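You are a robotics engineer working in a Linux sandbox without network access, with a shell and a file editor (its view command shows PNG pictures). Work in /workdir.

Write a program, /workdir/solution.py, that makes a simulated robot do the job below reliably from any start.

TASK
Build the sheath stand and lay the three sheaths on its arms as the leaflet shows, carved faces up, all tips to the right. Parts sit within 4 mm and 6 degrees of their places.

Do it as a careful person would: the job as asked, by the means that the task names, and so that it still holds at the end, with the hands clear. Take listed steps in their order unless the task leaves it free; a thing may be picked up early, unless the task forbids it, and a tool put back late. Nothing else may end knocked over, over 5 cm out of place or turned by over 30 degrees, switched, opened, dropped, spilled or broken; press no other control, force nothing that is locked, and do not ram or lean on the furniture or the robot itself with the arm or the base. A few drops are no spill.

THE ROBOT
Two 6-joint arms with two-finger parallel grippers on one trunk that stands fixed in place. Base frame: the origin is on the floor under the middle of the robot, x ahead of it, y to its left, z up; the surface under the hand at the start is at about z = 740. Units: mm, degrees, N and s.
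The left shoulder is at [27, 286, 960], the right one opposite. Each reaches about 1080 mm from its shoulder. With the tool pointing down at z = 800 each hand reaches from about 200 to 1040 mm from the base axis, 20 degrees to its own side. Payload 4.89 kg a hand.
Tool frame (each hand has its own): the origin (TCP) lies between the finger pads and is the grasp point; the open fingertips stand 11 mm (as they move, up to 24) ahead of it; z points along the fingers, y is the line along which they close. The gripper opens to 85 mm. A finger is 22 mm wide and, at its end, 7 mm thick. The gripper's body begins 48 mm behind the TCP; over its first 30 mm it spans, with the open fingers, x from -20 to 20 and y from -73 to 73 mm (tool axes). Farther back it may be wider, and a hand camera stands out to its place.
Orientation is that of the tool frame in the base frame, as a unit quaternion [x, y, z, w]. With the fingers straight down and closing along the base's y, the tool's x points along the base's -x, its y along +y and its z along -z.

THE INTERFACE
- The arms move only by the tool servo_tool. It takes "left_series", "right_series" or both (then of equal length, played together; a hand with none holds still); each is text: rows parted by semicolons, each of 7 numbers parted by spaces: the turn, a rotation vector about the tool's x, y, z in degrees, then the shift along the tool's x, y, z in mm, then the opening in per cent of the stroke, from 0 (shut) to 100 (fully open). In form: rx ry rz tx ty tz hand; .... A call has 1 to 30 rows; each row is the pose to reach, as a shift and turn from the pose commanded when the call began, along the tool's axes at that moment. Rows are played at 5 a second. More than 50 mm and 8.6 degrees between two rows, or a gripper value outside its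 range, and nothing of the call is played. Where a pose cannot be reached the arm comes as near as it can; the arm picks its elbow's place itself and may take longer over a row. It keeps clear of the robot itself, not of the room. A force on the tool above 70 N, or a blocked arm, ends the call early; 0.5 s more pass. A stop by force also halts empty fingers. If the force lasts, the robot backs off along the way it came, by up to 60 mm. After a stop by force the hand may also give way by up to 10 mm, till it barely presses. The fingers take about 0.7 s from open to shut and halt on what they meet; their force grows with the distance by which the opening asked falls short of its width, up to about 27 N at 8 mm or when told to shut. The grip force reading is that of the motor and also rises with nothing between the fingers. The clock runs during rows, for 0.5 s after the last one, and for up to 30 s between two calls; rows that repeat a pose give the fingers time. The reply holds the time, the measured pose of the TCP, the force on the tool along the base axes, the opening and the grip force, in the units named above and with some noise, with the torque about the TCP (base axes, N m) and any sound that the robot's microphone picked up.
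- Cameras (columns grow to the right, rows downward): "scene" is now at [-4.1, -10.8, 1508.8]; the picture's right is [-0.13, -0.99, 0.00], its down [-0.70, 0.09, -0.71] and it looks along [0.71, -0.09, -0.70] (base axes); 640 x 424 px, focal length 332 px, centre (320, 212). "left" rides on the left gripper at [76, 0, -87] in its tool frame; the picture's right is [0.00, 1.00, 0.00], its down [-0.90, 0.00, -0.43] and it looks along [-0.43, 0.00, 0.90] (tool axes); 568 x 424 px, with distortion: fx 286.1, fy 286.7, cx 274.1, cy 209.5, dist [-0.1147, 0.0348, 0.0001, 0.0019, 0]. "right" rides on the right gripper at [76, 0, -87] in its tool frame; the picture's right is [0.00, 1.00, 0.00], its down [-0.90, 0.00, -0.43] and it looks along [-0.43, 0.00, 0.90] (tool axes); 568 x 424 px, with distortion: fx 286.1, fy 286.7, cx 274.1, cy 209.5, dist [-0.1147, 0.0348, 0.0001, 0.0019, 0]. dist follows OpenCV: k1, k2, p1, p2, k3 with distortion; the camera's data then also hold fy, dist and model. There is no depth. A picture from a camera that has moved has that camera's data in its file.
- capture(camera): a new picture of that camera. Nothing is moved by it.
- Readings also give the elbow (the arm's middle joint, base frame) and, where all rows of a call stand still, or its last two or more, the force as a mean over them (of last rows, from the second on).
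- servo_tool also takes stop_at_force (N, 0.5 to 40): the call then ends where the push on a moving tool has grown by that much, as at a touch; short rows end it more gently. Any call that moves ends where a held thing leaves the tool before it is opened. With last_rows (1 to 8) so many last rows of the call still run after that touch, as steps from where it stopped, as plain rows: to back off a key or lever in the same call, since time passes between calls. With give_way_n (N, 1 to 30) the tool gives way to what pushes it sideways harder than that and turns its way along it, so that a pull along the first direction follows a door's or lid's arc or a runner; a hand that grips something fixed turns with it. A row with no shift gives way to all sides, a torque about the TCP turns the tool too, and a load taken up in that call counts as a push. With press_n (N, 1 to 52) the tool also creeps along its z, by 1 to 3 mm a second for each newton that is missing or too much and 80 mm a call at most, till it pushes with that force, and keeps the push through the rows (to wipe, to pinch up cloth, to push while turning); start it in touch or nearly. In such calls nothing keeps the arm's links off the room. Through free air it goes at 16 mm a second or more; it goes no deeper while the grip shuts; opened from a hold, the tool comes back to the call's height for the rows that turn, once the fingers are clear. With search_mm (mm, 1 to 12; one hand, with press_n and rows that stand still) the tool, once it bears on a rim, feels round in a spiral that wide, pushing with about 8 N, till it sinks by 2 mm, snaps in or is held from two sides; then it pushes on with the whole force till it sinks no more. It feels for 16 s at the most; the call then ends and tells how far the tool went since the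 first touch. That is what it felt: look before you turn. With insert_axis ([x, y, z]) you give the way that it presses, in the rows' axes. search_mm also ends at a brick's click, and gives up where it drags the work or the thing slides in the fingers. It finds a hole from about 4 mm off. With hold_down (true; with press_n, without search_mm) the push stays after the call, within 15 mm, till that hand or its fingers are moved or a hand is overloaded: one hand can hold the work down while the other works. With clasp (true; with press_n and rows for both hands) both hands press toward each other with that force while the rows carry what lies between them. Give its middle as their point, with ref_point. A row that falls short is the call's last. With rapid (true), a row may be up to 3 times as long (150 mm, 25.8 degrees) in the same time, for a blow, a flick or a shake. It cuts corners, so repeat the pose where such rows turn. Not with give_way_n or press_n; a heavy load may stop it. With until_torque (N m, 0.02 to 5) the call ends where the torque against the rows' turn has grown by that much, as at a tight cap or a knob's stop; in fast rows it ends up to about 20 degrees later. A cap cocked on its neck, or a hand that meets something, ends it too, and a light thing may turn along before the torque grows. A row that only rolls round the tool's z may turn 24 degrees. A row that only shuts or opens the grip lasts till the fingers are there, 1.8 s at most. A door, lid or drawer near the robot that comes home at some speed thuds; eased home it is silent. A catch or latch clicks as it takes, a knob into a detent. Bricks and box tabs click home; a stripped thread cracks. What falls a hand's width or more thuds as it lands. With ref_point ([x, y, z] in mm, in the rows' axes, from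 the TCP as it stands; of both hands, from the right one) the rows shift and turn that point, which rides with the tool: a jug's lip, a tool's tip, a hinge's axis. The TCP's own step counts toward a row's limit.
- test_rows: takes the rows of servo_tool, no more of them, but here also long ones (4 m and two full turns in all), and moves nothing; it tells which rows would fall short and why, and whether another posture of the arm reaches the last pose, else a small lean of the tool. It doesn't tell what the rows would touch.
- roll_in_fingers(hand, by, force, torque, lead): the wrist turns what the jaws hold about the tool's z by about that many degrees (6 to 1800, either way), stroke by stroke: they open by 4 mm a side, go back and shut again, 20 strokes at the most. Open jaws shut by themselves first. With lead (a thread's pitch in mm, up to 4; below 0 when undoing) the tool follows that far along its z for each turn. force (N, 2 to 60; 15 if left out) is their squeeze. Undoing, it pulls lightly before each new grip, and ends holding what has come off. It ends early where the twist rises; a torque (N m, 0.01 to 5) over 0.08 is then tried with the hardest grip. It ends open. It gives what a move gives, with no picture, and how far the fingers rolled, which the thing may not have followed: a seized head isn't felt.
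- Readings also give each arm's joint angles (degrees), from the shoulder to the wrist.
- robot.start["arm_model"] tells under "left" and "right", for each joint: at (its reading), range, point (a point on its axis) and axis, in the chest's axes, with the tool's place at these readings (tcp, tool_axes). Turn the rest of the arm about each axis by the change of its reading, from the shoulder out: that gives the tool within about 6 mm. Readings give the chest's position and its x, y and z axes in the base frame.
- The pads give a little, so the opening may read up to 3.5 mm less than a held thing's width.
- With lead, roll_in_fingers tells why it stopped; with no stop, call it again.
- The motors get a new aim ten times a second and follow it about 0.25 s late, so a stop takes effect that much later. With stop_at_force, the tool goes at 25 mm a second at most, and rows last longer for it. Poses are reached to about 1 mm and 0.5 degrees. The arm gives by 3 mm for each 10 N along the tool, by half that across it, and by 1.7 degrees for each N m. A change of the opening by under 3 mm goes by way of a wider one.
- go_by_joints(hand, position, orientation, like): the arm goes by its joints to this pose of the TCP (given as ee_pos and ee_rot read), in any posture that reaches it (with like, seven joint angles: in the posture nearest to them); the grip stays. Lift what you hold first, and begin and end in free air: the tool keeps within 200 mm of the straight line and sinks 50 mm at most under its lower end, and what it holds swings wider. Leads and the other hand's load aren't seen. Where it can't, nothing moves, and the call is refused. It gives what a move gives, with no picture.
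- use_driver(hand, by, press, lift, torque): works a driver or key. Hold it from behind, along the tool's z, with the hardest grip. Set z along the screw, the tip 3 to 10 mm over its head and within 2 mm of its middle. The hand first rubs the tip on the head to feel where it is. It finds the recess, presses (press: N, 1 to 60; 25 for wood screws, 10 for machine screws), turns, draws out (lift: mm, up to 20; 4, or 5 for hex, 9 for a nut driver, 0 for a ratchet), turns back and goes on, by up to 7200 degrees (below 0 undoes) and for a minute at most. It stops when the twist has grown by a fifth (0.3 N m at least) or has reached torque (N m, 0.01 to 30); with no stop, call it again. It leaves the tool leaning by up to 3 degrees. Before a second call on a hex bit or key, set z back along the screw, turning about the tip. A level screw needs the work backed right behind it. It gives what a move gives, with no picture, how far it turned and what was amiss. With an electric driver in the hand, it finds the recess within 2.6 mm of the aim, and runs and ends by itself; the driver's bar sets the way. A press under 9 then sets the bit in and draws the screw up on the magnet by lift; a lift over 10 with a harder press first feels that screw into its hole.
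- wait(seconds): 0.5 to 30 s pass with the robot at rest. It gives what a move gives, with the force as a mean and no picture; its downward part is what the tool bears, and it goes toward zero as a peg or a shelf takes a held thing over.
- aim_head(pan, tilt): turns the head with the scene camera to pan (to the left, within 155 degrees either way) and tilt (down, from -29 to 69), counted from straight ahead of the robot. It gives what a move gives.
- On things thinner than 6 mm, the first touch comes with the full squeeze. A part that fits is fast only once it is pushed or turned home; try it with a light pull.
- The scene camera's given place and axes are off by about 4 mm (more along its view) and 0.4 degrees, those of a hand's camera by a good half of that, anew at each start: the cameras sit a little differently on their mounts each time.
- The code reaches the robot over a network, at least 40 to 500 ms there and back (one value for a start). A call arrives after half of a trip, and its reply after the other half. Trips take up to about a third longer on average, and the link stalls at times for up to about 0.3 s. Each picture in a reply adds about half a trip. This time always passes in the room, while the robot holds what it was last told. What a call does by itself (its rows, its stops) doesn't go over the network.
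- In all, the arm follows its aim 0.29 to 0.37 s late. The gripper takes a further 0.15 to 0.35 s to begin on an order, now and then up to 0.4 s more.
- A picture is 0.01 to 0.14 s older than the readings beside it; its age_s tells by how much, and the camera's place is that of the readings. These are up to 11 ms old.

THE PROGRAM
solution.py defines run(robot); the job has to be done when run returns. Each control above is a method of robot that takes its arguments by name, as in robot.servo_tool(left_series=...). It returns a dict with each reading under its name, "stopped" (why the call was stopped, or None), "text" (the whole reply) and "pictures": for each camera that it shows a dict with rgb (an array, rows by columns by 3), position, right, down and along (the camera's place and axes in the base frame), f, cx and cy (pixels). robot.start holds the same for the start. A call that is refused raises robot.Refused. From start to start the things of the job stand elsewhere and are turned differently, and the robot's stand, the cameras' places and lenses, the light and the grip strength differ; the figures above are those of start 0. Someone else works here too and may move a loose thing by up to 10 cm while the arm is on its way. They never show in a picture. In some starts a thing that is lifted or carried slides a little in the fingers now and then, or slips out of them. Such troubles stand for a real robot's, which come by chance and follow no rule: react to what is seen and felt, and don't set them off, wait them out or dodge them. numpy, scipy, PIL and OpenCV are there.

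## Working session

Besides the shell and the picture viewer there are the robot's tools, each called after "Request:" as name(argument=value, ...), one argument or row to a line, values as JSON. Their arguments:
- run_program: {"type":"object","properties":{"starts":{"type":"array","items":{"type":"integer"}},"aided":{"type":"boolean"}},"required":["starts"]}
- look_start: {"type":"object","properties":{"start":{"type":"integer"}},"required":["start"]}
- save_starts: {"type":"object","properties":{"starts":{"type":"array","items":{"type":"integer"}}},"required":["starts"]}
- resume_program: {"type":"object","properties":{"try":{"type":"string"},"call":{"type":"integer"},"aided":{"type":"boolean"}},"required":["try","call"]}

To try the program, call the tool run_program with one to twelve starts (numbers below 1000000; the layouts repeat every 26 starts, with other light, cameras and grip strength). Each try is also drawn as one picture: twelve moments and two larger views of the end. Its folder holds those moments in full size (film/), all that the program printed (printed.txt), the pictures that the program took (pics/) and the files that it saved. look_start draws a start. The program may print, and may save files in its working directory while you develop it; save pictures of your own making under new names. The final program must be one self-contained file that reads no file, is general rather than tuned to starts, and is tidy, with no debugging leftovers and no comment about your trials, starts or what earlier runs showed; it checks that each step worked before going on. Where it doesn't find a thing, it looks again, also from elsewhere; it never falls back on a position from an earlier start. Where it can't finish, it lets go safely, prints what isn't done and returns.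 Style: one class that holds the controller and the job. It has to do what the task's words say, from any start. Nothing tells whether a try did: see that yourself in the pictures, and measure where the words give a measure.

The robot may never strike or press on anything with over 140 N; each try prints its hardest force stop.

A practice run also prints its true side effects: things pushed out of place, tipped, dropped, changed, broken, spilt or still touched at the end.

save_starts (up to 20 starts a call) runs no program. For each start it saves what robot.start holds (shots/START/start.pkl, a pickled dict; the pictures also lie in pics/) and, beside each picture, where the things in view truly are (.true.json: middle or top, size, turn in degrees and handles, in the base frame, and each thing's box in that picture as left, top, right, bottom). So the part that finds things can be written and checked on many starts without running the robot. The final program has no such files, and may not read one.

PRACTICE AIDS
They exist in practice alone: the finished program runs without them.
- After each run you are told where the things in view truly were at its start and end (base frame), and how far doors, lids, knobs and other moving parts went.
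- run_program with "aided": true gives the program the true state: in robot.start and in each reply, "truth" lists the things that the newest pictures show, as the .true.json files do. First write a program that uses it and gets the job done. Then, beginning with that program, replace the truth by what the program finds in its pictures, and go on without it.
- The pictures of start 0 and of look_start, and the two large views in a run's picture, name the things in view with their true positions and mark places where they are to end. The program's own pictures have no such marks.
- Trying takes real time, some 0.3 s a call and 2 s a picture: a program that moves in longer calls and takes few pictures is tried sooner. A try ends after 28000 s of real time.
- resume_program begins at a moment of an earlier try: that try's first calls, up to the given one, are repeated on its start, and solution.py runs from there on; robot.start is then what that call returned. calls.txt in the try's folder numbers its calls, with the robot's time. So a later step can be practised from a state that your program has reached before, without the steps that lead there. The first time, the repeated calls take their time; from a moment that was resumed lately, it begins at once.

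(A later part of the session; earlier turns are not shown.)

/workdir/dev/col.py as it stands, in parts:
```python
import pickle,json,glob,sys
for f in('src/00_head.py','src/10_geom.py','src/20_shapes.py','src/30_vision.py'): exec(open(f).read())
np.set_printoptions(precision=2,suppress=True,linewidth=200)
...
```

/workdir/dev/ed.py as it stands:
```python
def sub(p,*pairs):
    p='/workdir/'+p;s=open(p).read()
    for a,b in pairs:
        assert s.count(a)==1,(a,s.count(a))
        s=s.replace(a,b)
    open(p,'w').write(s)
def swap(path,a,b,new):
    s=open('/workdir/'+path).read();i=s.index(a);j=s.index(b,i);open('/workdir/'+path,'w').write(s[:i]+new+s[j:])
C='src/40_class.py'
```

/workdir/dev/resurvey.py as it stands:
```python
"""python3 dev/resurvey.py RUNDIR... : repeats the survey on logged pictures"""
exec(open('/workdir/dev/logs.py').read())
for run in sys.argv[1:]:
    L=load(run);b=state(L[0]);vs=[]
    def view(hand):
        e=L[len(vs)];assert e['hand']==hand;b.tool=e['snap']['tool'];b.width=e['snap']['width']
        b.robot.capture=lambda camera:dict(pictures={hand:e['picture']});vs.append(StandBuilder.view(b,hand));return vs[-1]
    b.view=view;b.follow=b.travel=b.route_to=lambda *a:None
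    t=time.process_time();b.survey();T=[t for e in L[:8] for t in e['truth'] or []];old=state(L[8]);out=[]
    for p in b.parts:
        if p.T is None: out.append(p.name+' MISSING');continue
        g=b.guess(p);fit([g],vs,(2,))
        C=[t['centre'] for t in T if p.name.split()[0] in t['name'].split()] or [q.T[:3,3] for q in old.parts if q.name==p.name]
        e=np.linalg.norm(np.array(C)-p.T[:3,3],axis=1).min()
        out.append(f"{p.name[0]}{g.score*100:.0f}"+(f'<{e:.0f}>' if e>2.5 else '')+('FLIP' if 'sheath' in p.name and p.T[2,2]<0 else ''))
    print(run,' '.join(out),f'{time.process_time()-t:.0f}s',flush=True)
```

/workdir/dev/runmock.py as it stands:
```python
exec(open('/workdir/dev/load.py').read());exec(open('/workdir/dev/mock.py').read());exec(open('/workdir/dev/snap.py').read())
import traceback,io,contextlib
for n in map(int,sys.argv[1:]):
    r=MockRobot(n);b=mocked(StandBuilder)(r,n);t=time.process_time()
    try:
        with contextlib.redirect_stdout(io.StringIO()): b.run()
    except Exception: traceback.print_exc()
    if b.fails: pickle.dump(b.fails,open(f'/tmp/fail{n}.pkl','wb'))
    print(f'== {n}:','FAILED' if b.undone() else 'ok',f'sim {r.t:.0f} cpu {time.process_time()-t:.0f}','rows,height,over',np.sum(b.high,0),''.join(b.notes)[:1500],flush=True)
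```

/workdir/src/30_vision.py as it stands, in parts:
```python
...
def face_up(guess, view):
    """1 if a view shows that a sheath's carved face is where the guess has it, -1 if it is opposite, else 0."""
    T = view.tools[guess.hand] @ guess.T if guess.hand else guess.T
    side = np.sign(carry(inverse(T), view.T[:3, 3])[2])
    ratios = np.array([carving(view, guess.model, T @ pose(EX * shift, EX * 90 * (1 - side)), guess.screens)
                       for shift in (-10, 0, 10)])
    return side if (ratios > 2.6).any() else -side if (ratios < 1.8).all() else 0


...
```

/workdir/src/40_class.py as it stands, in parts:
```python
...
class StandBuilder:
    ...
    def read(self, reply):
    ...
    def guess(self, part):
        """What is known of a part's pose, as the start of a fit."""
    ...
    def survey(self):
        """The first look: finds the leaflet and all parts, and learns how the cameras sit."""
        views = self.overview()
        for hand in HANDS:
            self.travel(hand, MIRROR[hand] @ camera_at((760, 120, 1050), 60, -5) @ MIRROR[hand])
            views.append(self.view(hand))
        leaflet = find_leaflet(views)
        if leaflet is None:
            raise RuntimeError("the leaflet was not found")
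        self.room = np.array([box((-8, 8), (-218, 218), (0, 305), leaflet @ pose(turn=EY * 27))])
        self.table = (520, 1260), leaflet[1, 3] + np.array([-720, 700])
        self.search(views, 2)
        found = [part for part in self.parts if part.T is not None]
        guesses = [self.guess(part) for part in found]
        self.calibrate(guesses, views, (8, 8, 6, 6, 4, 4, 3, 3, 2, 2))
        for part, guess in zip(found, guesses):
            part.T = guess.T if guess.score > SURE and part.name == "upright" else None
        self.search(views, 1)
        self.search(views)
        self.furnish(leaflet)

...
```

```bash
cd /workdir && sed -n 1,175p runs/024_start140/dbg.txt | cut -c1-170 | grep -v "truth-mine" | sed -n 18,140p
```

```text
   align [146s c50 v16 cpu130] 0.64/0.8 0.65/0.5 part [-2.63  5.55 28.52] [ 0.08 -0.43 -0.47]
     push 23.9 went 8.9 STOP F [0.6, 0.2, 0.4]
     push 23.3 went 8.4 STOP F [0.0, 0.3, 1.8]
     hold True 0.64 moved [-0.04 -0.03 -0.58] [-0.03 -0.07 -0.05]
   align [162s c58 v18 cpu131] 0.67/0.8 0.65/0.5 part [-0.1   0.72 24.58] [-0.13 -0.07  0.12]
     push 23.8 went 8.2 STOP F [0.0, 0.5, 0.0]
     push 23.2 went 7.3 STOP F [0.5, 0.0, -0.3]
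     hold True 0.66 moved [-0.01 -0.03  0.13] [-0.03  0.11  0.07]
   align [181s c72 v20 cpu133] 0.68/0.8 0.63/0.5 part [ 0.97 -0.21 23.82] [ 0.09 -0.1   0.03]
     push 22.9 went 7.1 STOP F [0.2, -0.5, 0.9]
     push 23.6 went 7.8 STOP F [-0.2, 0.0, 0.7]
     hold True 0.67 moved [-0.09 -0.01 -0.3 ] [-0.05 -0.08 -0.  ]
   align [197s c83 v22 cpu134] 0.68/0.8 0.64/0.5 part [-1.1   0.21 23.06] [ 0.04 -0.03 -0.34]
     push 24.1 went 8.5 STOP F [-0.9, -0.3, 1.3]
     push 24.1 went 8.6 STOP F [0.1, 0.7, -0.9]
     hold True 0.68 moved [-0.02 -0.02  0.24] [-0.03  0.11 -0.04]
   align [211s c93 v24 cpu136] 0.71/0.8 0.65/0.5 part [-0.93  0.22 24.71] [-0.06 -0.24 -0.38]
     push 23.5 went 6.8 STOP F [0.3, 0.5, 0.9]
     push 23.7 went 23.1  F [2.4, 1.4, -0.2]
     hold True 0.68 moved [0.2  0.07 0.65] [ 0.22  0.28 -0.19]
   align [228s c104 v26 cpu138] 0.71/0.8 0.63/0.5 part [0.67 2.   1.55] [ 0.88  0.86 -0.56]
     push 2.1 went 2.1  F [0.4, 0.6, -1.1]
     hold True 0.72 moved [ 0.05 -0.07  0.14] [-0.04 -0.03 -0.03]
   align [231s c107 v28 cpu139] 0.73/0.8 0.65/0.5 part [ 0.67  1.61 -0.19] [ 0.66  0.8  -0.65]
   inspect [235s c111 v30 cpu140] 0.79/0.9 0.74/0.9
      upright True [-1.27  2.97  0.04] [ 0.04 -0.39 -0.86]
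MOUNT upright [ 75.  28. 107.] [235s c111 v30 cpu140]
  close left upright [243s c113 v31 cpu146] grip [ 11.6   0.  -15. ] [-1.  0. -0.] [ 0. -1.  0.] 0.72/1.0 0.69/1.0
     width 54.2 want 54 F [-2.1, -0.3, 3.6]
     hold True 0.70 moved [ 0.87  0.1  -0.45] [ 0.2  -0.33  0.01]
  close right upright [270s c122 v33 cpu148] grip [  0.   -11.58  49.21] [ 0.    0.94 -0.34] [-1.  0.  0.] 0.70/0.7 0.73/0.6
     width 20.3 want 20 F [-0.8, -1.0, -0.5]
     hold True 0.66 moved [0.01 1.   0.36] [-0.15 -0.01  0.08]
   align [296s c131 v35 cpu155] 0.68/0.6 0.87/0.7 part [ 1.36 -1.61 36.6 ] [ 0.18 -0.09  0.37]
     push 22.9 went 21.9  F [-0.5, -0.6, 1.3]
     hold True 0.68 moved [-0.04  0.21  0.06] [ 0.38 -0.02 -0.03]
   align [303s c135 v37 cpu156] 0.68/0.6 0.78/0.6 part [0.2  0.19 0.37] [ 0.05 -0.37  0.34]
   inspect [308s c139 v39 cpu157] 0.68/0.8 0.74/0.8
      upright True [1.68 0.98 0.03] [ 0.08 -0.02  0.71]
MOUNT rail [  0.   42.1 195.7] [308s c139 v39 cpu157]
  close left rail [312s c141 v40 cpu161] grip [-12.06   0.    14.37] [ 0.64  0.   -0.77] [0. 1. 0.] 0.83/1.0 0.83/1.0
     width 12.2 want 12 F [0.1, -0.1, 0.4]
     hold True 0.74 moved [-2.67 -0.01 -2.48] [ 0.05 -0.21  0.03]
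   align [337s c149 v42 cpu171] 0.76/0.7 0.78/0.9 0.63/0.6 part [-3.87  1.99 39.68] [ 0.47 -0.45 -1.7 ]
     push 29.8 went 4.8 STOP F [-0.4, 0.2, 1.2]
     push 29.7 went 5.0 STOP F [-0.1, -0.8, 0.2]
     hold True 0.73 moved [-0.01  0.01  0.64] [ 0.03 -0.06 -0.02]
   align [356s c161 v44 cpu173] 0.74/0.6 0.80/0.9 0.63/0.6 part [ 0.1   0.61 29.33] [-0.29  0.11 -0.07]
     push 30.9 went 5.8 STOP F [0.5, 0.1, -0.3]
     push 30.1 went 4.6 STOP F [0.2, 0.0, 1.1]
     hold True 0.71 moved [ 0.12 -0.01 -0.77] [ 0.02 -0.04  0.04]
   align [371s c172 v46 cpu176] 0.72/0.6 0.78/0.9 0.64/0.6 part [ 0.07 -1.23 28.21] [-0.03  0.29 -0.03]
     push 29.8 went 12.0 STOP F [0.6, -0.2, 1.6]
     push 29.0 went 1.5 STOP F [0.0, 0.1, -0.6]
     hold True 0.74 moved [-0.29  0.    0.61] [ 0.02  2.77 -0.01]
   align [388s c184 v48 cpu178] 0.74/0.6 0.80/0.9 0.63/0.6 part [-0.07 -0.87 29.29] [0.11 2.78 0.42]
     push 30.1 went 13.0 STOP F [0.3, -0.3, 0.6]
     push 5.5 went 0.6 STOP F [-3.0, 0.0, 0.8]
     rocked [ 0.05  2.04 15.09] STOP
     push 16.0 went 0.1 STOP F [-0.2, -0.2, 1.5]
     push 29.9 went 13.1 STOP F [0.2, -0.5, -1.1]
     push 5.5 went 0.9 STOP F [0.0, 0.3, 1.0]
     rocked [ 0.17  1.92 15.34] STOP
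     push 16.1 went 0.4 STOP F [-0.2, 0.3, 0.2]
     hold True 0.87 moved [-0.17 -0.    0.79] [ 0.02  5.63 -0.02]
   align [427s c211 v50 cpu183] 0.87/0.5 0.80/0.9 0.71/0.6 part [ 0.49  2.36 31.74] [10.13  5.59  1.57]
     push 30.0 went 18.4 STOP F [-0.7, 0.5, -0.5]
     push 5.5 went 4.9  F [-0.3, -0.1, 1.9]
     rocked [-0.47 -0.72 11.16] STOP
     push 11.8 went 0.0 STOP F [0.9, -0.1, 1.7]
     push 30.3 went 5.4 STOP F [0.6, 0.4, 1.2]
     hold True 0.81 moved [-0.2   0.    0.13] [ 0.02 -0.03 -0.02]
   align [454s c226 v52 cpu185] 0.81/0.5 0.78/0.9 0.72/0.7 part [ 0.01  1.71 29.34] [ 0.22 -0.25  0.21]
     push 29.6 went 17.7 STOP F [0.7, 0.0, 1.0]
     push 5.5 went 5.0 STOP F [0.4, 0.3, -0.1]
     rocked [ 0.07 -1.91 11.88] STOP
     push 12.7 went 0.3 STOP F [-0.5, 0.4, 0.6]
     push 28.8 went 4.1 STOP F [-0.9, 0.0, 0.6]
     hold True 0.81 moved [-0.08  0.   -0.06] [ 0.02 -0.01 -0.02]
   align [479s c242 v54 cpu186] 0.81/0.5 0.78/0.9 0.72/0.6 part [ 1.13 -0.29 29.99] [ 0.47 -0.18 -0.11]
     push 30.1 went 18.1 STOP F [0.1, 0.0, 1.0]
     push 5.5 went 4.9  F [0.7, 0.6, 0.7]
     rocked [-0.03 -2.38 11.5 ] STOP
     push 12.1 went 0.4 STOP F [0.6, -0.1, 0.8]
     push 29.3 went 4.4 STOP F [0.5, -0.7, 0.0]
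!!! [510s c261 v54 cpu187] the rail does not go in ['advance', 'mount', 'mount', 'bring', 'insert'] 0.81/0.5 0.78/0.9 0.72/0.6
MOUNT rail [  0.   42.1 195.7] [515s c263 v54 cpu187]
     hold True 0.77 moved [ 2.02 -0.01  0.29] [ 0.01 -0.14 -0.02]
   align [524s c267 v56 cpu192] 0.77/0.5 0.75/0.9 0.64/0.9 part [ 0.18 -1.52 41.36] [-0.12  0.3  -0.02]
     push 30.0 went 5.0 STOP F [0.6, 0.8, 0.9]
     push 29.8 went 4.8 STOP F [0.6, -0.3, 0.9]
     hold True 0.74 moved [-0.23  0.01  0.2 ] [ 0.03 -0.06  0.  ]
   align [537s c277 v58 cpu193] 0.74/0.5 0.79/0.9 0.67/0.8 part [ 0.27  0.57 30.1 ] [-0.   -0.26 -0.17]
     push 29.9 went 17.8 STOP F [0.7, 0.0, 1.7]
     push 5.5 went 6.0  F [0.4, 0.6, -0.3]
     rocked [ 0.5  -0.73  6.55] None
     push 7.1 went 6.5  F [0.3, 0.2, -1.4]
     hold True 0.81 moved [ 0.42 -0.01 -0.42] [ 0.03  0.08 -0.01]
   align [555s c288 v60 cpu195] 0.81/0.5 0.79/0.7 0.65/0.8 part [-0.15  1.41 -0.38] [0.17 0.07 0.1 ]
   inspect [560s c292 v62 cpu197] 0.77/0.9 0.77/0.9
      rail True [ 0.07  0.29 -1.35  0.07 -0.09 -0.5 ] [ 0.45 -0.61 -0.29]
MOUNT arm [-75.  -21.3  65.6] [560s c292 v62 cpu197]
  close left arm [567s c294 v63 cpu200] grip [  0.   -28.16  16.83] [ 0.    0.34 -0.94] [-1.  0.  0.] 0.65/1.0 0.46/1.0
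     width 10.0 want 10 F [-0.2, 0.1, 0.9]
     hold True 0.63 moved [-0.09 -1.98 -0.15] [-0.85 -0.04  0.05]
   align [589s c303 v65 cpu206] 0.67/0.8 0.87/0.8 part [  0.23 -35.92   1.92] [-0.76 -0.2  -0.36]
     hold True 0.68 moved [ 0.05  0.09 -0.03] [-0.15 -0.02 -0.01]
   align [600s c310 v67 cpu207] 0.67/0.6 0.86/0.5 part [-0.32  1.44 -0.7 ] [ 0.55 -0.55 -0.36]
   inspect [605s c314 v69 cpu209] 0.73/0.8 0.64/0.7
      arm True [ 0.13  1.34 -0.56] [ 1.31 -0.94  0.4 ]
MOUNT arm [ 75.  -21.3  65.6] [605s c314 v69 cpu209]
  close left arm [612s c316 v70 cpu213] grip [  0.   -28.16  16.83] [ 0.    0.34 -0.94] [-1.  0.  0.] 0.68/1.0 0.48/1.0
     width 9.9 want 10 F [0.1, -0.1, 0.2]
     hold True 0.63 moved [ 0.05 -1.15 -0.51] [ 0.36 -0.01  0.08]
   align [635s c325 v72 cpu220] 0.63/0.8 0.84/0.7 part [ -1.67 -35.2    1.14] [0.26 0.15 0.09]
     push 26.1 went 26.2 STOP F [-0.1, -0.1, 0.1]
     hold True 0.71 moved [0.   0.23 0.12] [-0.04 -0.03 -0.01]
   align [642s c329 v74 cpu221] 0.71/0.6 0.82/0.7 part [-1.29  2.92 -0.81] [ 0.    0.05 -0.21]
   inspect [647s c333 v76 cpu222] 0.70/0.8 0.63/0.7
      arm True [ 0.02  1.11 -1.02] [ 1.16 -1.42  0.27]
```

```bash
cd /workdir && export OPENBLAS_NUM_THREADS=1 && python3 - <<'EOF'
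exec(open('dev/ed.py').read())
sub(C,("(8, 8, 6, 6, 4, 4, 3, 3, 2, 2))","(12, 12, 12, 10, 10, 10, 8, 8, 8, 6, 6, 6, 4, 4, 3, 3, 2, 2))"))
sub('src/30_vision.py',("-side if (ratios < 1.8).all() else 0","-side if (ratios < 1.8).all() and guess.score > .5 else 0"))
EOF
./build.sh dbg; cat dev/load.py; (timeout 560 python3 dev/resurvey.py 024_start140 024_start138 024_start151 024_start136 > v/o1.txt 2>&1 & timeout 560 python3 dev/runmock.py 100 101 102 > v/o2.txt 2>&1; wait); cat v/o1.txt v/o2.txt
```

```text
import os;os.environ['OPENBLAS_NUM_THREADS']='1'
import glob,pickle,json,sys,time
for f in sorted(glob.glob('/workdir/src/*.py')): exec(compile(open(f).read(),f,'exec'))
np.set_printoptions(precision=2,suppress=True,linewidth=200)
024_start140 b90 u76 u82 r83 a81 a81 a75 a77 a75 a69 f63 f61 d72 r80 p64 81s
024_start138 b85 u81 u83 r87 a80 a75 a77 a76 a76 a76 f72 f70 d72 r73 p55 89s
024_start151 b86 u82 u83 r84 a75 a76 a76 a74 a73 a74 f62 f60 d70 r79 p58 88s
024_start136 b88 u83 u78 r85 a77 a77 a72 a73 a69 a66 f61 f60 d64 r76 p72 89s
== 100: ok sim 609 cpu 125 rows,height,over [  467. 53380.    75.]  fin:l(down 848,465) bas:l(slid 860,40,-90 by 121 tilt 20) upr:l~>r upr:l>r rai:l arm:l arm:r arm:l arm:r arm:r arm:r fin:l fin:r dar:r10>l-40 red:r-23>l30 pal:r-23>l30
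== 101: ok sim 615 cpu 97 rows,height,over [  480.   50479.82    88.  ]  arm:r(down 675,-237) bas:l(slid 860,0,-90 by -112 tilt 0) upr:l upr:l>r rai:l arm:r arm:r arm:l arm:r arm:l arm:r fin:l fin:r dar:r-23>l40 red:r-22>l40[DROP 674,-91 up[0 0 1]] red:l-22>r30 pal:r-23>l30
== 102: ok sim 576 cpu 110 rows,height,over [  456.   50399.72    66.  ]  upr:l upr:l>r rai:l arm:l arm:r arm:l arm:l arm:l arm:r~(down 625,10)
   !!the arm had to be laid down for another grip ['mount']
    arm:r fin:l fin:l dar:r-23>l40 red:r-22>l40 pal:r-22>l40
```

Request:
run_program(
  starts=[152,153,154,155,156,157,158,159,160,164,165,166],
  aided=true,
)

```text
start 152: the program ran to its end; ended at 1343 s after 475 calls; force stops 0; side effects: none; picture: runs/025_start152/film.png
truly, at the start (base frame, mm): stand base middle [894.0, -1.0, 754.0], turned 155.0 degrees; stand upright middle [826.0, 201.0, 750.0], turned 83.0 degrees; brass finial middle [971.0, 155.0, 755.0], turned 169.0 degrees; stand arm middle [636.0, 169.0, 751.0], turned -131.0 degrees; stand arm middle [682.0, 54.0, 751.0], turned -96.0 degrees; stand arm middle [687.0, 19.0, 751.0], turned -87.0 degrees; stand upright middle [730.0, 322.0, 750.0], turned 86.0 degrees; brass finial middle [708.0, 108.0, 755.0], turned -178.0 degrees; stand arm middle [685.0, -21.0, 751.0], turned -94.0 degrees; stand arm middle [656.0, -73.0, 751.0], turned 80.0 degrees; stand arm middle [653.0, -186.0, 751.0], turned 131.0 degrees; stand rail middle [932.0, 417.0, 753.0], turned -128.0 degrees; dark finished sheath middle [942.0, -390.0, 750.0], turned -174.0 degrees; red finished sheath middle [863.0, -220.0, 750.0], turned 9.0 degrees; pale finished sheath middle [798.0, -304.0, 750.0], turned 178.0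 degrees
truly, at the end (base frame, mm): stand base middle [908.0, -38.0, 754.0], turned -90.0 degrees; stand upright middle [936.0, 37.0, 861.0], turned -90.0 degrees; brass finial middle [925.0, 37.0, 978.0], turned 171.0 degrees; stand arm middle [888.0, 37.0, 818.0], turned -91.0 degrees; stand arm middle [887.0, -113.0, 818.0], turned -89.0 degrees; stand arm middle [887.0, -113.0, 873.0], turned -90.0 degrees; stand upright middle [935.0, -113.0, 861.0], turned -90.0 degrees; brass finial middle [924.0, -113.0, 978.0], turned 63.0 degrees; stand arm middle [888.0, 37.0, 928.0], turned -90.0 degrees; stand arm middle [887.0, -113.0, 928.0], turned -90.0 degrees; stand arm middle [888.0, 37.0, 873.0], turned -91.0 degrees; stand rail middle [950.0, -38.0, 950.0], turned 90.0 degrees; dark finished sheath middle [883.0, -38.0, 829.0], turned -90.0 degrees; red finished sheath middle [882.0, -39.0, 884.0], turned -90.0 degrees; pale finished sheath middle [881.0, -37.0, 939.0], turned -91.0 degrees
Trouble: the base is not where it was
The stand is built.

start 153: the program ran to its end; ended at 867 s after 384 calls; force stops 0; side effects: none; picture: runs/025_start153/film.png
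truly, at the start (base frame, mm): stand base middle [833.0, 2.0, 754.0], turned -81.0 degrees; stand upright middle [722.0, 209.0, 750.0], turned 87.0 degrees; brass finial middle [961.0, -69.0, 755.0], turned -8.0 degrees; stand arm middle [644.0, 138.0, 751.0], turned -86.0 degrees; stand arm middle [677.0, 95.0, 751.0], turned -89.0 degrees; stand arm middle [662.0, 41.0, 751.0], turned -77.0 degrees; stand upright middle [734.0, 333.0, 750.0], turned 76.0 degrees; brass finial middle [912.0, 265.0, 755.0], turned 128.0 degrees; stand arm middle [660.0, -30.0, 751.0], turned -80.0 degrees; stand arm middle [680.0, -75.0, 751.0], turned -98.0 degrees; stand arm middle [670.0, -129.0, 751.0], turned -104.0 degrees; stand rail middle [818.0, 465.0, 753.0], turned -35.0 degrees; dark finished sheath middle [787.0, -452.0, 750.0], turned 4.0 degrees; red finished sheath middle [867.0, -227.0, 750.0], turned -168.0 degrees; pale finished sheath middle [846.0, -356.0, 750.0], turned 6.0 degrees
truly, at the end (base frame, mm): stand base middle [833.0, 2.0, 754.0], turned -81.0 degrees; stand upright middle [849.0, 81.0, 861.0], turned -81.0 degrees; brass finial middle [861.0, -69.0, 978.0], turned 5.0 degrees; stand arm middle [801.0, 73.0, 873.0], turned -80.0 degrees; stand arm middle [825.0, -74.0, 818.0], turned -81.0 degrees; stand arm middle [801.0, 73.0, 818.0], turned -80.0 degrees; stand upright middle [873.0, -67.0, 861.0], turned -81.0 degrees; brass finial middle [837.0, 79.0, 978.0], turned 140.0 degrees; stand arm middle [825.0, -75.0, 928.0], turned -80.0 degrees; stand arm middle [801.0, 73.0, 928.0], turned -81.0 degrees; stand arm middle [825.0, -75.0, 873.0], turned -81.0 degrees; stand rail middle [875.0, 10.0, 950.0], turned 99.0 degrees; dark finished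 sheath middle [808.0, -2.0, 829.0], turned -81.0 degrees; red finished sheath middle [808.0, -1.0, 884.0], turned -81.0 degrees; pale finished sheath middle [808.0, -2.0, 939.0], turned -81.0 degrees
The stand is built.

start 154: the program ran to its end; ended at 1154 s after 494 calls; force stops 0; side effects: none; picture: runs/025_start154/film.png
truly, at the start (base frame, mm): stand base middle [842.0, 79.0, 754.0], turned -83.0 degrees; stand upright middle [717.0, 326.0, 750.0], turned 94.0 degrees; brass finial middle [959.0, 208.0, 755.0], turned 58.0 degrees; stand arm middle [669.0, 242.0, 751.0], turned -42.0 degrees; stand arm middle [676.0, 153.0, 751.0], turned -95.0 degrees; stand arm middle [680.0, 122.0, 751.0], turned -88.0 degrees; stand upright middle [745.0, 405.0, 750.0], turned 82.0 degrees; brass finial middle [880.0, 269.0, 755.0], turned -65.0 degrees; stand arm middle [657.0, 73.0, 751.0], turned -97.0 degrees; stand arm middle [666.0, 17.0, 751.0], turned -98.0 degrees; stand arm middle [654.0, -27.0, 751.0], turned -88.0 degrees; stand rail middle [890.0, 550.0, 753.0], turned 7.0 degrees; dark finished sheath middle [741.0, -390.0, 750.0], turned 143.0 degrees; red finished sheath middle [746.0, -121.0, 750.0], turned -177.0 degrees; pale finished sheath middle [893.0, -233.0, 750.0], turned 173.0 degrees
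truly, at the end (base frame, mm): stand base middle [842.0, 79.0, 754.0], turned -83.0 degrees; stand upright middle [861.0, 157.0, 861.0], turned -83.0 degrees; brass finial middle [867.0, 6.0, 978.0], turned 78.0 degrees; stand arm middle [813.0, 151.0, 818.0], turned -83.0 degrees; stand arm middle [812.0, 151.0, 928.0], turned -83.0 degrees; stand arm middle [831.0, 2.0, 928.0], turned -84.0 degrees; stand upright middle [879.0, 8.0, 861.0], turned -82.0 degrees; brass finial middle [849.0, 155.0, 978.0], turned -53.0 degrees; stand arm middle [831.0, 1.0, 873.0], turned -82.0 degrees; stand arm middle [813.0, 151.0, 873.0], turned -82.0 degrees; stand arm middle [831.0, 1.0, 818.0], turned -82.0 degrees; stand rail middle [884.0, 85.0, 950.0], turned -83.0 degrees; dark finished sheath middle [816.0, 75.0, 829.0], turned -83.0 degrees; red finished sheath middle [817.0, 76.0, 884.0], turned -83.0 degrees; pale finished sheath middle [817.0, 76.0, 939.0], turned -82.0 degrees
The stand is built.

start 155: the program ran to its end; ended at 987 s after 470 calls; force stops 0; side effects: none; picture: runs/025_start155/film.png
truly, at the start (base frame, mm): stand base middle [891.0, 63.0, 754.0], turned -90.0 degrees; stand upright middle [837.0, 253.0, 750.0], turned 95.0 degrees; brass finial middle [1009.0, 50.0, 755.0], turned 105.0 degrees; stand arm middle [713.0, 172.0, 751.0], turned 110.0 degrees; stand arm middle [704.0, 121.0, 751.0], turned -94.0 degrees; stand arm middle [697.0, 68.0, 751.0], turned -93.0 degrees; stand upright middle [816.0, 358.0, 750.0], turned 85.0 degrees; brass finial middle [1001.0, 182.0, 755.0], turned 54.0 degrees; stand arm middle [741.0, 21.0, 751.0], turned -110.0 degrees; stand arm middle [701.0, -40.0, 751.0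], turned -102.0 degrees; stand arm middle [690.0, -82.0, 751.0], turned 88.0 degrees; stand rail middle [1056.0, 412.0, 753.0], turned -20.0 degrees; dark finished sheath middle [871.0, -435.0, 750.0], turned -77.0 degrees; red finished sheath middle [883.0, -108.0, 750.0], turned -177.0 degrees; pale finished sheath middle [797.0, -212.0, 750.0], turned 174.0 degrees
truly, at the end (base frame, mm): stand base middle [892.0, 63.0, 754.0], turned -90.0 degrees; stand upright middle [920.0, 138.0, 861.0], turned -90.0 degrees; brass finial middle [908.0, 138.0, 978.0], turned 99.0 degrees; stand arm middle [871.0, 138.0, 928.0], turned -90.0 degrees; stand arm middle [872.0, -12.0, 873.0], turned -90.0 degrees; stand arm middle [872.0, -13.0, 818.0], turned -90.0 degrees; stand upright middle [920.0, -12.0, 861.0], turned -90.0 degrees; brass finial middle [908.0, -12.0, 978.0], turned 69.0 degrees; stand arm middle [871.0, 137.0, 873.0], turned -89.0 degrees; stand arm middle [871.0, 138.0, 818.0], turned -90.0 degrees; stand arm middle [871.0, -13.0, 928.0], turned -90.0 degrees; stand rail middle [934.0, 63.0, 950.0], turned -90.0 degrees; dark finished sheath middle [866.0, 64.0, 829.0], turned -90.0 degrees; red finished sheath middle [865.0, 63.0, 884.0], turned -90.0 degrees; pale finished sheath middle [866.0, 64.0, 939.0], turned -90.0 degrees
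The stand is built.

start 156: the program ran to its end; ended at 1081 s after 479 calls; force stops 0; side effects: none; picture: runs/025_start156/film.png
truly, at the start (base frame, mm): stand base middle [908.0, -77.0, 754.0], turned -174.0 degrees; stand upright middle [742.0, 125.0, 750.0], turned 98.0 degrees; brass finial middle [935.0, 63.0, 755.0], turned -99.0 degrees; stand arm middle [641.0, 38.0, 751.0], turned 104.0 degrees; stand arm middle [669.0, -41.0, 751.0], turned -102.0 degrees; stand arm middle [697.0, -104.0, 751.0], turned -92.0 degrees; stand upright middle [759.0, 205.0, 750.0], turned 79.0 degrees; brass finial middle [809.0, 48.0, 755.0], turned -145.0 degrees; stand arm middle [608.0, -156.0, 751.0], turned -1.0 degrees; stand arm middle [701.0, -175.0, 751.0], turned -115.0 degrees; stand arm middle [825.0, -208.0, 751.0], turned 94.0 degrees; stand rail middle [878.0, 278.0, 753.0], turned -179.0 degrees; dark finished sheath middle [869.0, -586.0, 750.0], turned -124.0 degrees; red finished sheath middle [791.0, -324.0, 750.0], turned 173.0 degrees; pale finished sheath middle [780.0, -400.0, 750.0], turned -180.0 degrees
truly, at the end (base frame, mm): stand base middle [893.0, -118.0, 754.0], turned -91.0 degrees; stand upright middle [922.0, -44.0, 861.0], turned -92.0 degrees; brass finial middle [907.0, -194.0, 978.0], turned -79.0 degrees; stand arm middle [871.0, -192.0, 928.0], turned -91.0 degrees; stand arm middle [871.0, -193.0, 873.0], turned -92.0 degrees; stand arm middle [873.0, -42.0, 873.0], turned -92.0 degrees; stand upright middle [920.0, -194.0, 861.0], turned -92.0 degrees; brass finial middle [910.0, -44.0, 978.0], turned -157.0 degrees; stand arm middle [874.0, -42.0, 818.0], turned -92.0 degrees;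 stand arm middle [871.0, -193.0, 818.0], turned -92.0 degrees; stand arm middle [873.0, -43.0, 928.0], turned -91.0 degrees; stand rail middle [935.0, -119.0, 950.0], turned 89.0 degrees; dark finished sheath middle [866.0, -117.0, 829.0], turned -92.0 degrees; red finished sheath middle [867.0, -116.0, 884.0], turned -92.0 degrees; pale finished sheath middle [866.0, -117.0, 939.0], turned -92.0 degrees
Trouble: the finial slipped out of the fingers
The stand is built.

start 157: the program ran to its end; ended at 1112 s after 475 calls; force stops 0; side effects: none; picture: runs/025_start157/film.png
truly, at the start (base frame, mm): stand base middle [988.0, -81.0, 754.0], turned -71.0 degrees; stand upright middle [824.0, 122.0, 750.0], turned 103.0 degrees; brass finial middle [960.0, 274.0, 755.0], turned 60.0 degrees; stand arm middle [789.0, 17.0, 751.0], turned 145.0 degrees; stand arm middle [795.0, -56.0, 751.0], turned -96.0 degrees; stand arm middle [707.0, -63.0, 751.0], turned 6.0 degrees; stand upright middle [845.0, 206.0, 750.0], turned 82.0 degrees; brass finial middle [1093.0, 304.0, 755.0], turned -48.0 degrees; stand arm middle [795.0, -204.0, 751.0], turned -77.0 degrees; stand arm middle [789.0, -130.0, 751.0], turned -151.0 degrees; stand arm middle [749.0, -256.0, 751.0], turned -99.0 degrees; stand rail middle [859.0, 356.0, 753.0], turned -59.0 degrees; dark finished sheath middle [950.0, -505.0, 750.0], turned -170.0 degrees; red finished sheath middle [845.0, -325.0, 750.0], turned -174.0 degrees; pale finished sheath middle [861.0, -405.0, 750.0], turned 176.0 degrees
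truly, at the end (base frame, mm): stand base middle [923.0, -100.0, 754.0], turned -79.0 degrees; stand upright middle [936.0, -21.0, 861.0], turned -79.0 degrees; brass finial middle [925.0, -23.0, 978.0], turned 73.0 degrees; stand arm middle [918.0, -177.0, 928.0], turned -78.0 degrees; stand arm middle [888.0, -30.0, 873.0], turned -79.0 degrees; stand arm middle [918.0, -177.0, 873.0], turned -79.0 degrees; stand upright middle [965.0, -168.0, 861.0], turned -79.0 degrees; brass finial middle [953.0, -170.0, 978.0], turned -45.0 degrees; stand arm middle [888.0, -30.0, 818.0], turned -79.0 degrees; stand arm middle [889.0, -30.0, 928.0], turned -79.0 degrees; stand arm middle [917.0, -176.0, 818.0], turned -80.0 degrees; stand rail middle [964.0, -91.0, 950.0], turned -79.0 degrees; dark finished sheath middle [898.0, -105.0, 829.0], turned -77.0 degrees; red finished sheath middle [897.0, -103.0, 884.0], turned -80.0 degrees; pale finished sheath middle [897.0, -104.0, 939.0], turned -80.0 degrees
Trouble: the arm slipped out of the fingers
Trouble: the finial had to be laid down for another grip
The stand is built.

start 158: the program ran to its end; ended at 1069 s after 440 calls; force stops 0; side effects: none; picture: runs/025_start158/film.png
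truly, at the start (base frame, mm): stand base middle [896.0, -27.0, 754.0], turned -93.0 degrees; stand upright middle [739.0, 219.0, 750.0], turned 97.0 degrees; brass finial middle [1004.0, 246.0, 755.0], turned 167.0 degrees; stand arm middle [646.0, 144.0, 751.0], turned -73.0 degrees; stand arm middle [760.0, 131.0, 751.0], turned -100.0 degrees; stand arm middle [759.0, 74.0, 751.0], turned -105.0 degrees; stand upright middle [755.0, 344.0, 750.0], turned 100.0 degrees; brass finial middle [940.0, 220.0, 755.0], turned 13.0 degrees; stand arm middle [712.0, 9.0, 751.0], turned -69.0 degrees; stand arm middle [745.0, -85.0, 751.0], turned -79.0 degrees; stand arm middle [720.0, -156.0, 751.0], turned 63.0 degrees; stand rail middle [720.0, 494.0, 753.0], turned -37.0 degrees; dark finished sheath middle [951.0, -389.0, 750.0], turned -3.0 degrees; red finished sheath middle [761.0, -226.0, 750.0], turned -176.0 degrees; pale finished sheath middle [855.0, -316.0, 750.0], turned 180.0 degrees
truly, at the end (base frame, mm): stand base middle [896.0, -27.0, 754.0], turned -93.0 degrees; stand upright middle [928.0, 47.0, 861.0], turned -93.0 degrees; brass finial middle [916.0, 48.0, 977.0], turned 156.0 degrees; stand arm middle [880.0, 49.0, 818.0], turned -93.0 degrees; stand arm middle [880.0, 49.0, 928.0], turned -93.0 degrees; stand arm middle [871.0, -100.0, 873.0], turned -94.0 degrees; stand upright middle [920.0, -103.0, 861.0], turned -93.0 degrees; brass finial middle [908.0, -103.0, 978.0], turned 39.0 degrees; stand arm middle [880.0, 49.0, 873.0], turned -93.0 degrees; stand arm middle [871.0, -100.0, 818.0], turned -93.0 degrees; stand arm middle [871.0, -100.0, 928.0], turned -93.0 degrees; stand rail middle [938.0, -28.0, 950.0], turned 87.0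 degrees; dark finished sheath middle [872.0, -25.0, 829.0], turned -93.0 degrees; red finished sheath middle [871.0, -25.0, 884.0], turned -93.0 degrees; pale finished sheath middle [870.0, -24.0, 939.0], turned -94.0 degrees
Trouble: the finial slipped out of the fingers
The stand is built.

start 159: the program ran to its end; ended at 978 s after 422 calls; force stops 0; side effects: none; picture: runs/025_start159/film.png
truly, at the start (base frame, mm): stand base middle [948.0, 76.0, 754.0], turned -99.0 degrees; stand upright middle [798.0, 278.0, 750.0], turned 97.0 degrees; brass finial middle [949.0, 280.0, 755.0], turned 29.0 degrees; stand arm middle [788.0, 176.0, 751.0], turned 30.0 degrees; stand arm middle [646.0, 112.0, 751.0], turned 173.0 degrees; stand arm middle [756.0, 102.0, 751.0], turned -87.0 degrees; stand upright middle [764.0, 363.0, 750.0], turned 80.0 degrees; brass finial middle [819.0, 50.0, 755.0], turned 14.0 degrees; stand arm middle [676.0, 9.0, 751.0], turned -157.0 degrees; stand arm middle [860.0, -98.0, 751.0], turned -98.0 degrees; stand arm middle [758.0, -71.0, 751.0], turned 80.0 degrees; stand rail middle [801.0, 508.0, 753.0], turned 164.0 degrees; dark finished sheath middle [816.0, -432.0, 750.0], turned -78.0 degrees; red finished sheath middle [862.0, -166.0, 750.0], turned 178.0 degrees; pale finished sheath middle [795.0, -242.0, 750.0], turned 180.0 degrees
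truly, at the end (base frame, mm): stand base middle [920.0, 60.0, 754.0], turned -81.0 degrees; stand upright middle [936.0, 139.0, 861.0], turned -81.0 degrees; brass finial middle [948.0, -11.0, 978.0], turned -27.0 degrees; stand arm middle [912.0, -17.0, 928.0], turned -81.0 degrees; stand arm middle [888.0, 131.0, 818.0], turned -81.0 degrees; stand arm middle [911.0, -16.0, 818.0], turned -82.0 degrees; stand upright middle [959.0, -9.0, 861.0], turned -81.0 degrees; brass finial middle [924.0, 137.0, 977.0], turned 29.0 degrees; stand arm middle [887.0, 131.0, 873.0], turned -81.0 degrees; stand arm middle [911.0, -16.0, 873.0], turned -82.0 degrees; stand arm middle [887.0, 132.0, 928.0], turned -82.0 degrees; stand rail middle [961.0, 68.0, 950.0], turned 99.0 degrees; dark finished sheath middle [894.0, 56.0, 829.0], turned -81.0 degrees; red finished sheath middle [894.0, 56.0, 884.0], turned -79.0 degrees; pale finished sheath middle [893.0, 56.0, 939.0], turned -82.0 degrees
The stand is built.

start 160: the program ran to its end; ended at 996 s after 460 calls; force stops 0; side effects: none; picture: runs/025_start160/film.png
truly, at the start (base frame, mm): stand base middle [905.0, -100.0, 754.0], turned -90.0 degrees; stand upright middle [793.0, 119.0, 750.0], turned 92.0 degrees; brass finial middle [1032.0, 183.0, 755.0], turned -61.0 degrees; stand arm middle [712.0, 35.0, 751.0], turned 120.0 degrees; stand arm middle [706.0, -30.0, 751.0], turned -109.0 degrees; stand arm middle [795.0, -90.0, 751.0], turned 5.0 degrees; stand upright middle [809.0, 210.0, 750.0], turned 81.0 degrees; stand arm middle [702.0, -90.0, 751.0], turned 101.0 degrees; stand arm middle [741.0, -176.0, 751.0], turned -66.0 degrees; stand arm middle [764.0, -245.0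, 751.0], turned -120.0 degrees; stand rail middle [757.0, 321.0, 753.0], turned -178.0 degrees; dark finished sheath middle [943.0, -572.0, 750.0], turned -150.0 degrees; red finished sheath middle [813.0, -335.0, 750.0], turned 179.0 degrees; pale finished sheath middle [930.0, -409.0, 750.0], turned 178.0 degrees
truly, at the end (base frame, mm): stand base middle [912.0, -100.0, 754.0], turned -89.0 degrees; stand upright middle [938.0, -24.0, 861.0], turned -89.0 degrees; brass finial middle [930.0, -175.0, 978.0], turned -55.0 degrees; stand arm middle [889.0, -26.0, 928.0], turned -88.0 degrees; stand arm middle [890.0, -26.0, 873.0], turned -88.0 degrees; stand arm middle [892.0, -176.0, 873.0], turned -89.0 degrees; stand upright middle [942.0, -174.0, 861.0], turned -89.0 degrees; brass finial middle [927.0, -25.0, 978.0], turned 81.0 degrees; stand arm middle [893.0, -176.0, 928.0], turned -88.0 degrees; stand arm middle [893.0, -175.0, 818.0], turned -88.0 degrees; stand arm middle [889.0, -25.0, 818.0], turned -89.0 degrees; stand rail middle [954.0, -99.0, 950.0], turned 91.0 degrees; dark finished sheath middle [887.0, -101.0, 829.0], turned -87.0 degrees; red finished sheath middle [887.0, -100.0, 884.0], turned -89.0 degrees; pale finished sheath middle [886.0, -101.0, 939.0], turned -88.0 degrees
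The stand is built.

start 164: the program ran to its end; ended at 959 s after 440 calls; force stops 0; side effects: none; picture: runs/025_start164/film.png
truly, at the start (base frame, mm): stand base middle [897.0, 120.0, 754.0], turned -2.0 degrees; stand upright middle [748.0, 268.0, 750.0], turned 102.0 degrees; brass finial middle [1047.0, 325.0, 755.0], turned -82.0 degrees; stand arm middle [665.0, 189.0, 751.0], turned -86.0 degrees; stand arm middle [651.0, 110.0, 751.0], turned -83.0 degrees; stand arm middle [701.0, 78.0, 751.0], turned -92.0 degrees; stand upright middle [741.0, 389.0, 750.0], turned 84.0 degrees; brass finial middle [979.0, 255.0, 755.0], turned -101.0 degrees; stand arm middle [653.0, 21.0, 751.0], turned -79.0 degrees; stand arm middle [787.0, -45.0, 751.0], turned -103.0 degrees; stand arm middle [681.0, -48.0, 751.0], turned -116.0 degrees; stand rail middle [709.0, 491.0, 753.0], turned -10.0 degrees; dark finished sheath middle [865.0, -430.0, 750.0], turned -120.0 degrees; red finished sheath middle [762.0, -112.0, 750.0], turned -1.0 degrees; pale finished sheath middle [875.0, -213.0, 750.0], turned 168.0 degrees
truly, at the end (base frame, mm): stand base middle [860.0, 80.0, 754.0], turned -90.0 degrees; stand upright middle [888.0, 155.0, 861.0], turned -90.0 degrees; brass finial middle [876.0, 5.0, 978.0], turned -82.0 degrees; stand arm middle [840.0, 4.0, 873.0], turned -89.0 degrees; stand arm middle [840.0, 155.0, 873.0], turned -90.0 degrees; stand arm middle [840.0, 5.0, 928.0], turned -90.0 degrees; stand upright middle [889.0, 5.0, 861.0], turned -89.0 degrees; brass finial middle [876.0, 155.0, 978.0], turned -108.0 degrees; stand arm middle [840.0, 5.0, 818.0], turned -89.0 degrees; stand arm middle [839.0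, 155.0, 928.0], turned -89.0 degrees; stand arm middle [839.0, 155.0, 818.0], turned -90.0 degrees; stand rail middle [902.0, 80.0, 950.0], turned 90.0 degrees; dark finished sheath middle [834.0, 79.0, 829.0], turned -90.0 degrees; red finished sheath middle [834.0, 80.0, 884.0], turned -89.0 degrees; pale finished sheath middle [834.0, 80.0, 939.0], turned -90.0 degrees
The stand is built.

start 165: the program ran to its end; ended at 1037 s after 427 calls; force stops 0; side effects: none; picture: runs/025_start165/film.png
truly, at the start (base frame, mm): stand base middle [919.0, -8.0, 754.0], turned 119.0 degrees; stand upright middle [738.0, 213.0, 750.0], turned 109.0 degrees; brass finial middle [895.0, 184.0, 755.0], turned -163.0 degrees; stand arm middle [689.0, 137.0, 751.0], turned -83.0 degrees; stand arm middle [693.0, 78.0, 751.0], turned -112.0 degrees; stand arm middle [707.0, 24.0, 751.0], turned -104.0 degrees; stand upright middle [745.0, 305.0, 750.0], turned 82.0 degrees; brass finial middle [911.0, 255.0, 755.0], turned 163.0 degrees; stand arm middle [732.0, -24.0, 751.0], turned -101.0 degrees; stand arm middle [662.0, -66.0, 751.0], turned -80.0 degrees; stand arm middle [660.0, -130.0, 751.0], turned -85.0 degrees; stand rail middle [773.0, 410.0, 753.0], turned -154.0 degrees; dark finished sheath middle [897.0, -415.0, 750.0], turned 10.0 degrees; red finished sheath middle [822.0, -211.0, 750.0], turned 3.0 degrees; pale finished sheath middle [829.0, -299.0, 750.0], turned -171.0 degrees
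truly, at the end (base frame, mm): stand base middle [846.0, 41.0, 754.0], turned -90.0 degrees; stand upright middle [874.0, 116.0, 861.0], turned -90.0 degrees; brass finial middle [863.0, 115.0, 978.0], turned -162.0 degrees; stand arm middle [826.0, -34.0, 818.0], turned -90.0 degrees; stand arm middle [826.0, 115.0, 873.0], turned -89.0 degrees; stand arm middle [826.0, 115.0, 818.0], turned -89.0 degrees; stand upright middle [874.0, -34.0, 861.0], turned -90.0 degrees; brass finial middle [863.0, -34.0, 978.0], turned 152.0 degrees; stand arm middle [826.0, -34.0, 873.0], turned -90.0 degrees; stand arm middle [826.0, 116.0, 928.0], turned -90.0 degrees; stand arm middle [825.0, -34.0, 928.0], turned -90.0 degrees; stand rail middle [889.0, 41.0, 950.0], turned 90.0 degrees; dark finished sheath middle [822.0, 40.0, 829.0], turned -90.0 degrees; red finished sheath middle [821.0, 42.0, 884.0], turned -90.0 degrees; pale finished sheath middle [820.0, 41.0, 939.0], turned -90.0 degrees
The stand is built.

start 166: the program ran to its end; ended at 1036 s after 452 calls; force stops 0; side effects: none; picture: runs/025_start166/film.png
truly, at the start (base frame, mm): stand base middle [911.0, 94.0, 754.0], turned 55.0 degrees; stand upright middle [762.0, 328.0, 750.0], turned 99.0 degrees; brass finial middle [630.0, 537.0, 755.0], turned -168.0 degrees; stand arm middle [708.0, 225.0, 751.0], turned -108.0 degrees; stand arm middle [648.0, 171.0, 751.0], turned -77.0 degrees; stand arm middle [670.0, 121.0, 751.0], turned -94.0 degrees; stand upright middle [743.0, 415.0, 750.0], turned 85.0 degrees; brass finial middle [842.0, 536.0, 755.0], turned 120.0 degrees; stand arm middle [665.0, 75.0, 751.0], turned 80.0 degrees; stand arm middle [695.0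, 33.0, 751.0], turned -85.0 degrees; stand arm middle [692.0, -27.0, 751.0], turned -108.0 degrees; stand rail middle [845.0, 271.0, 753.0], turned 179.0 degrees; dark finished sheath middle [812.0, -390.0, 750.0], turned -152.0 degrees; red finished sheath middle [754.0, -124.0, 750.0], turned -170.0 degrees; pale finished sheath middle [745.0, -237.0, 750.0], turned -5.0 degrees
truly, at the end (base frame, mm): stand base middle [860.0, 78.0, 754.0], turned -89.0 degrees; stand upright middle [887.0, 153.0, 861.0], turned -89.0 degrees; brass finial middle [876.0, 3.0, 978.0], turned -167.0 degrees; stand arm middle [839.0, 152.0, 818.0], turned -89.0 degrees; stand arm middle [839.0, 153.0, 928.0], turned -90.0 degrees; stand arm middle [840.0, 2.0, 818.0], turned -89.0 degrees; stand upright middle [889.0, 3.0, 861.0], turned -89.0 degrees; brass finial middle [875.0, 153.0, 978.0], turned 114.0 degrees; stand arm middle [840.0, 3.0, 928.0], turned -89.0 degrees; stand arm middle [840.0, 3.0, 873.0], turned -89.0 degrees; stand arm middle [839.0, 152.0, 873.0], turned -89.0 degrees; stand rail middle [902.0, 79.0, 950.0], turned 91.0 degrees; dark finished sheath middle [834.0, 77.0, 829.0], turned -89.0 degrees; red finished sheath middle [833.0, 77.0, 884.0], turned -90.0 degrees; pale finished sheath middle [833.0, 78.0, 939.0], turned -90.0 degrees
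The stand is built.
```

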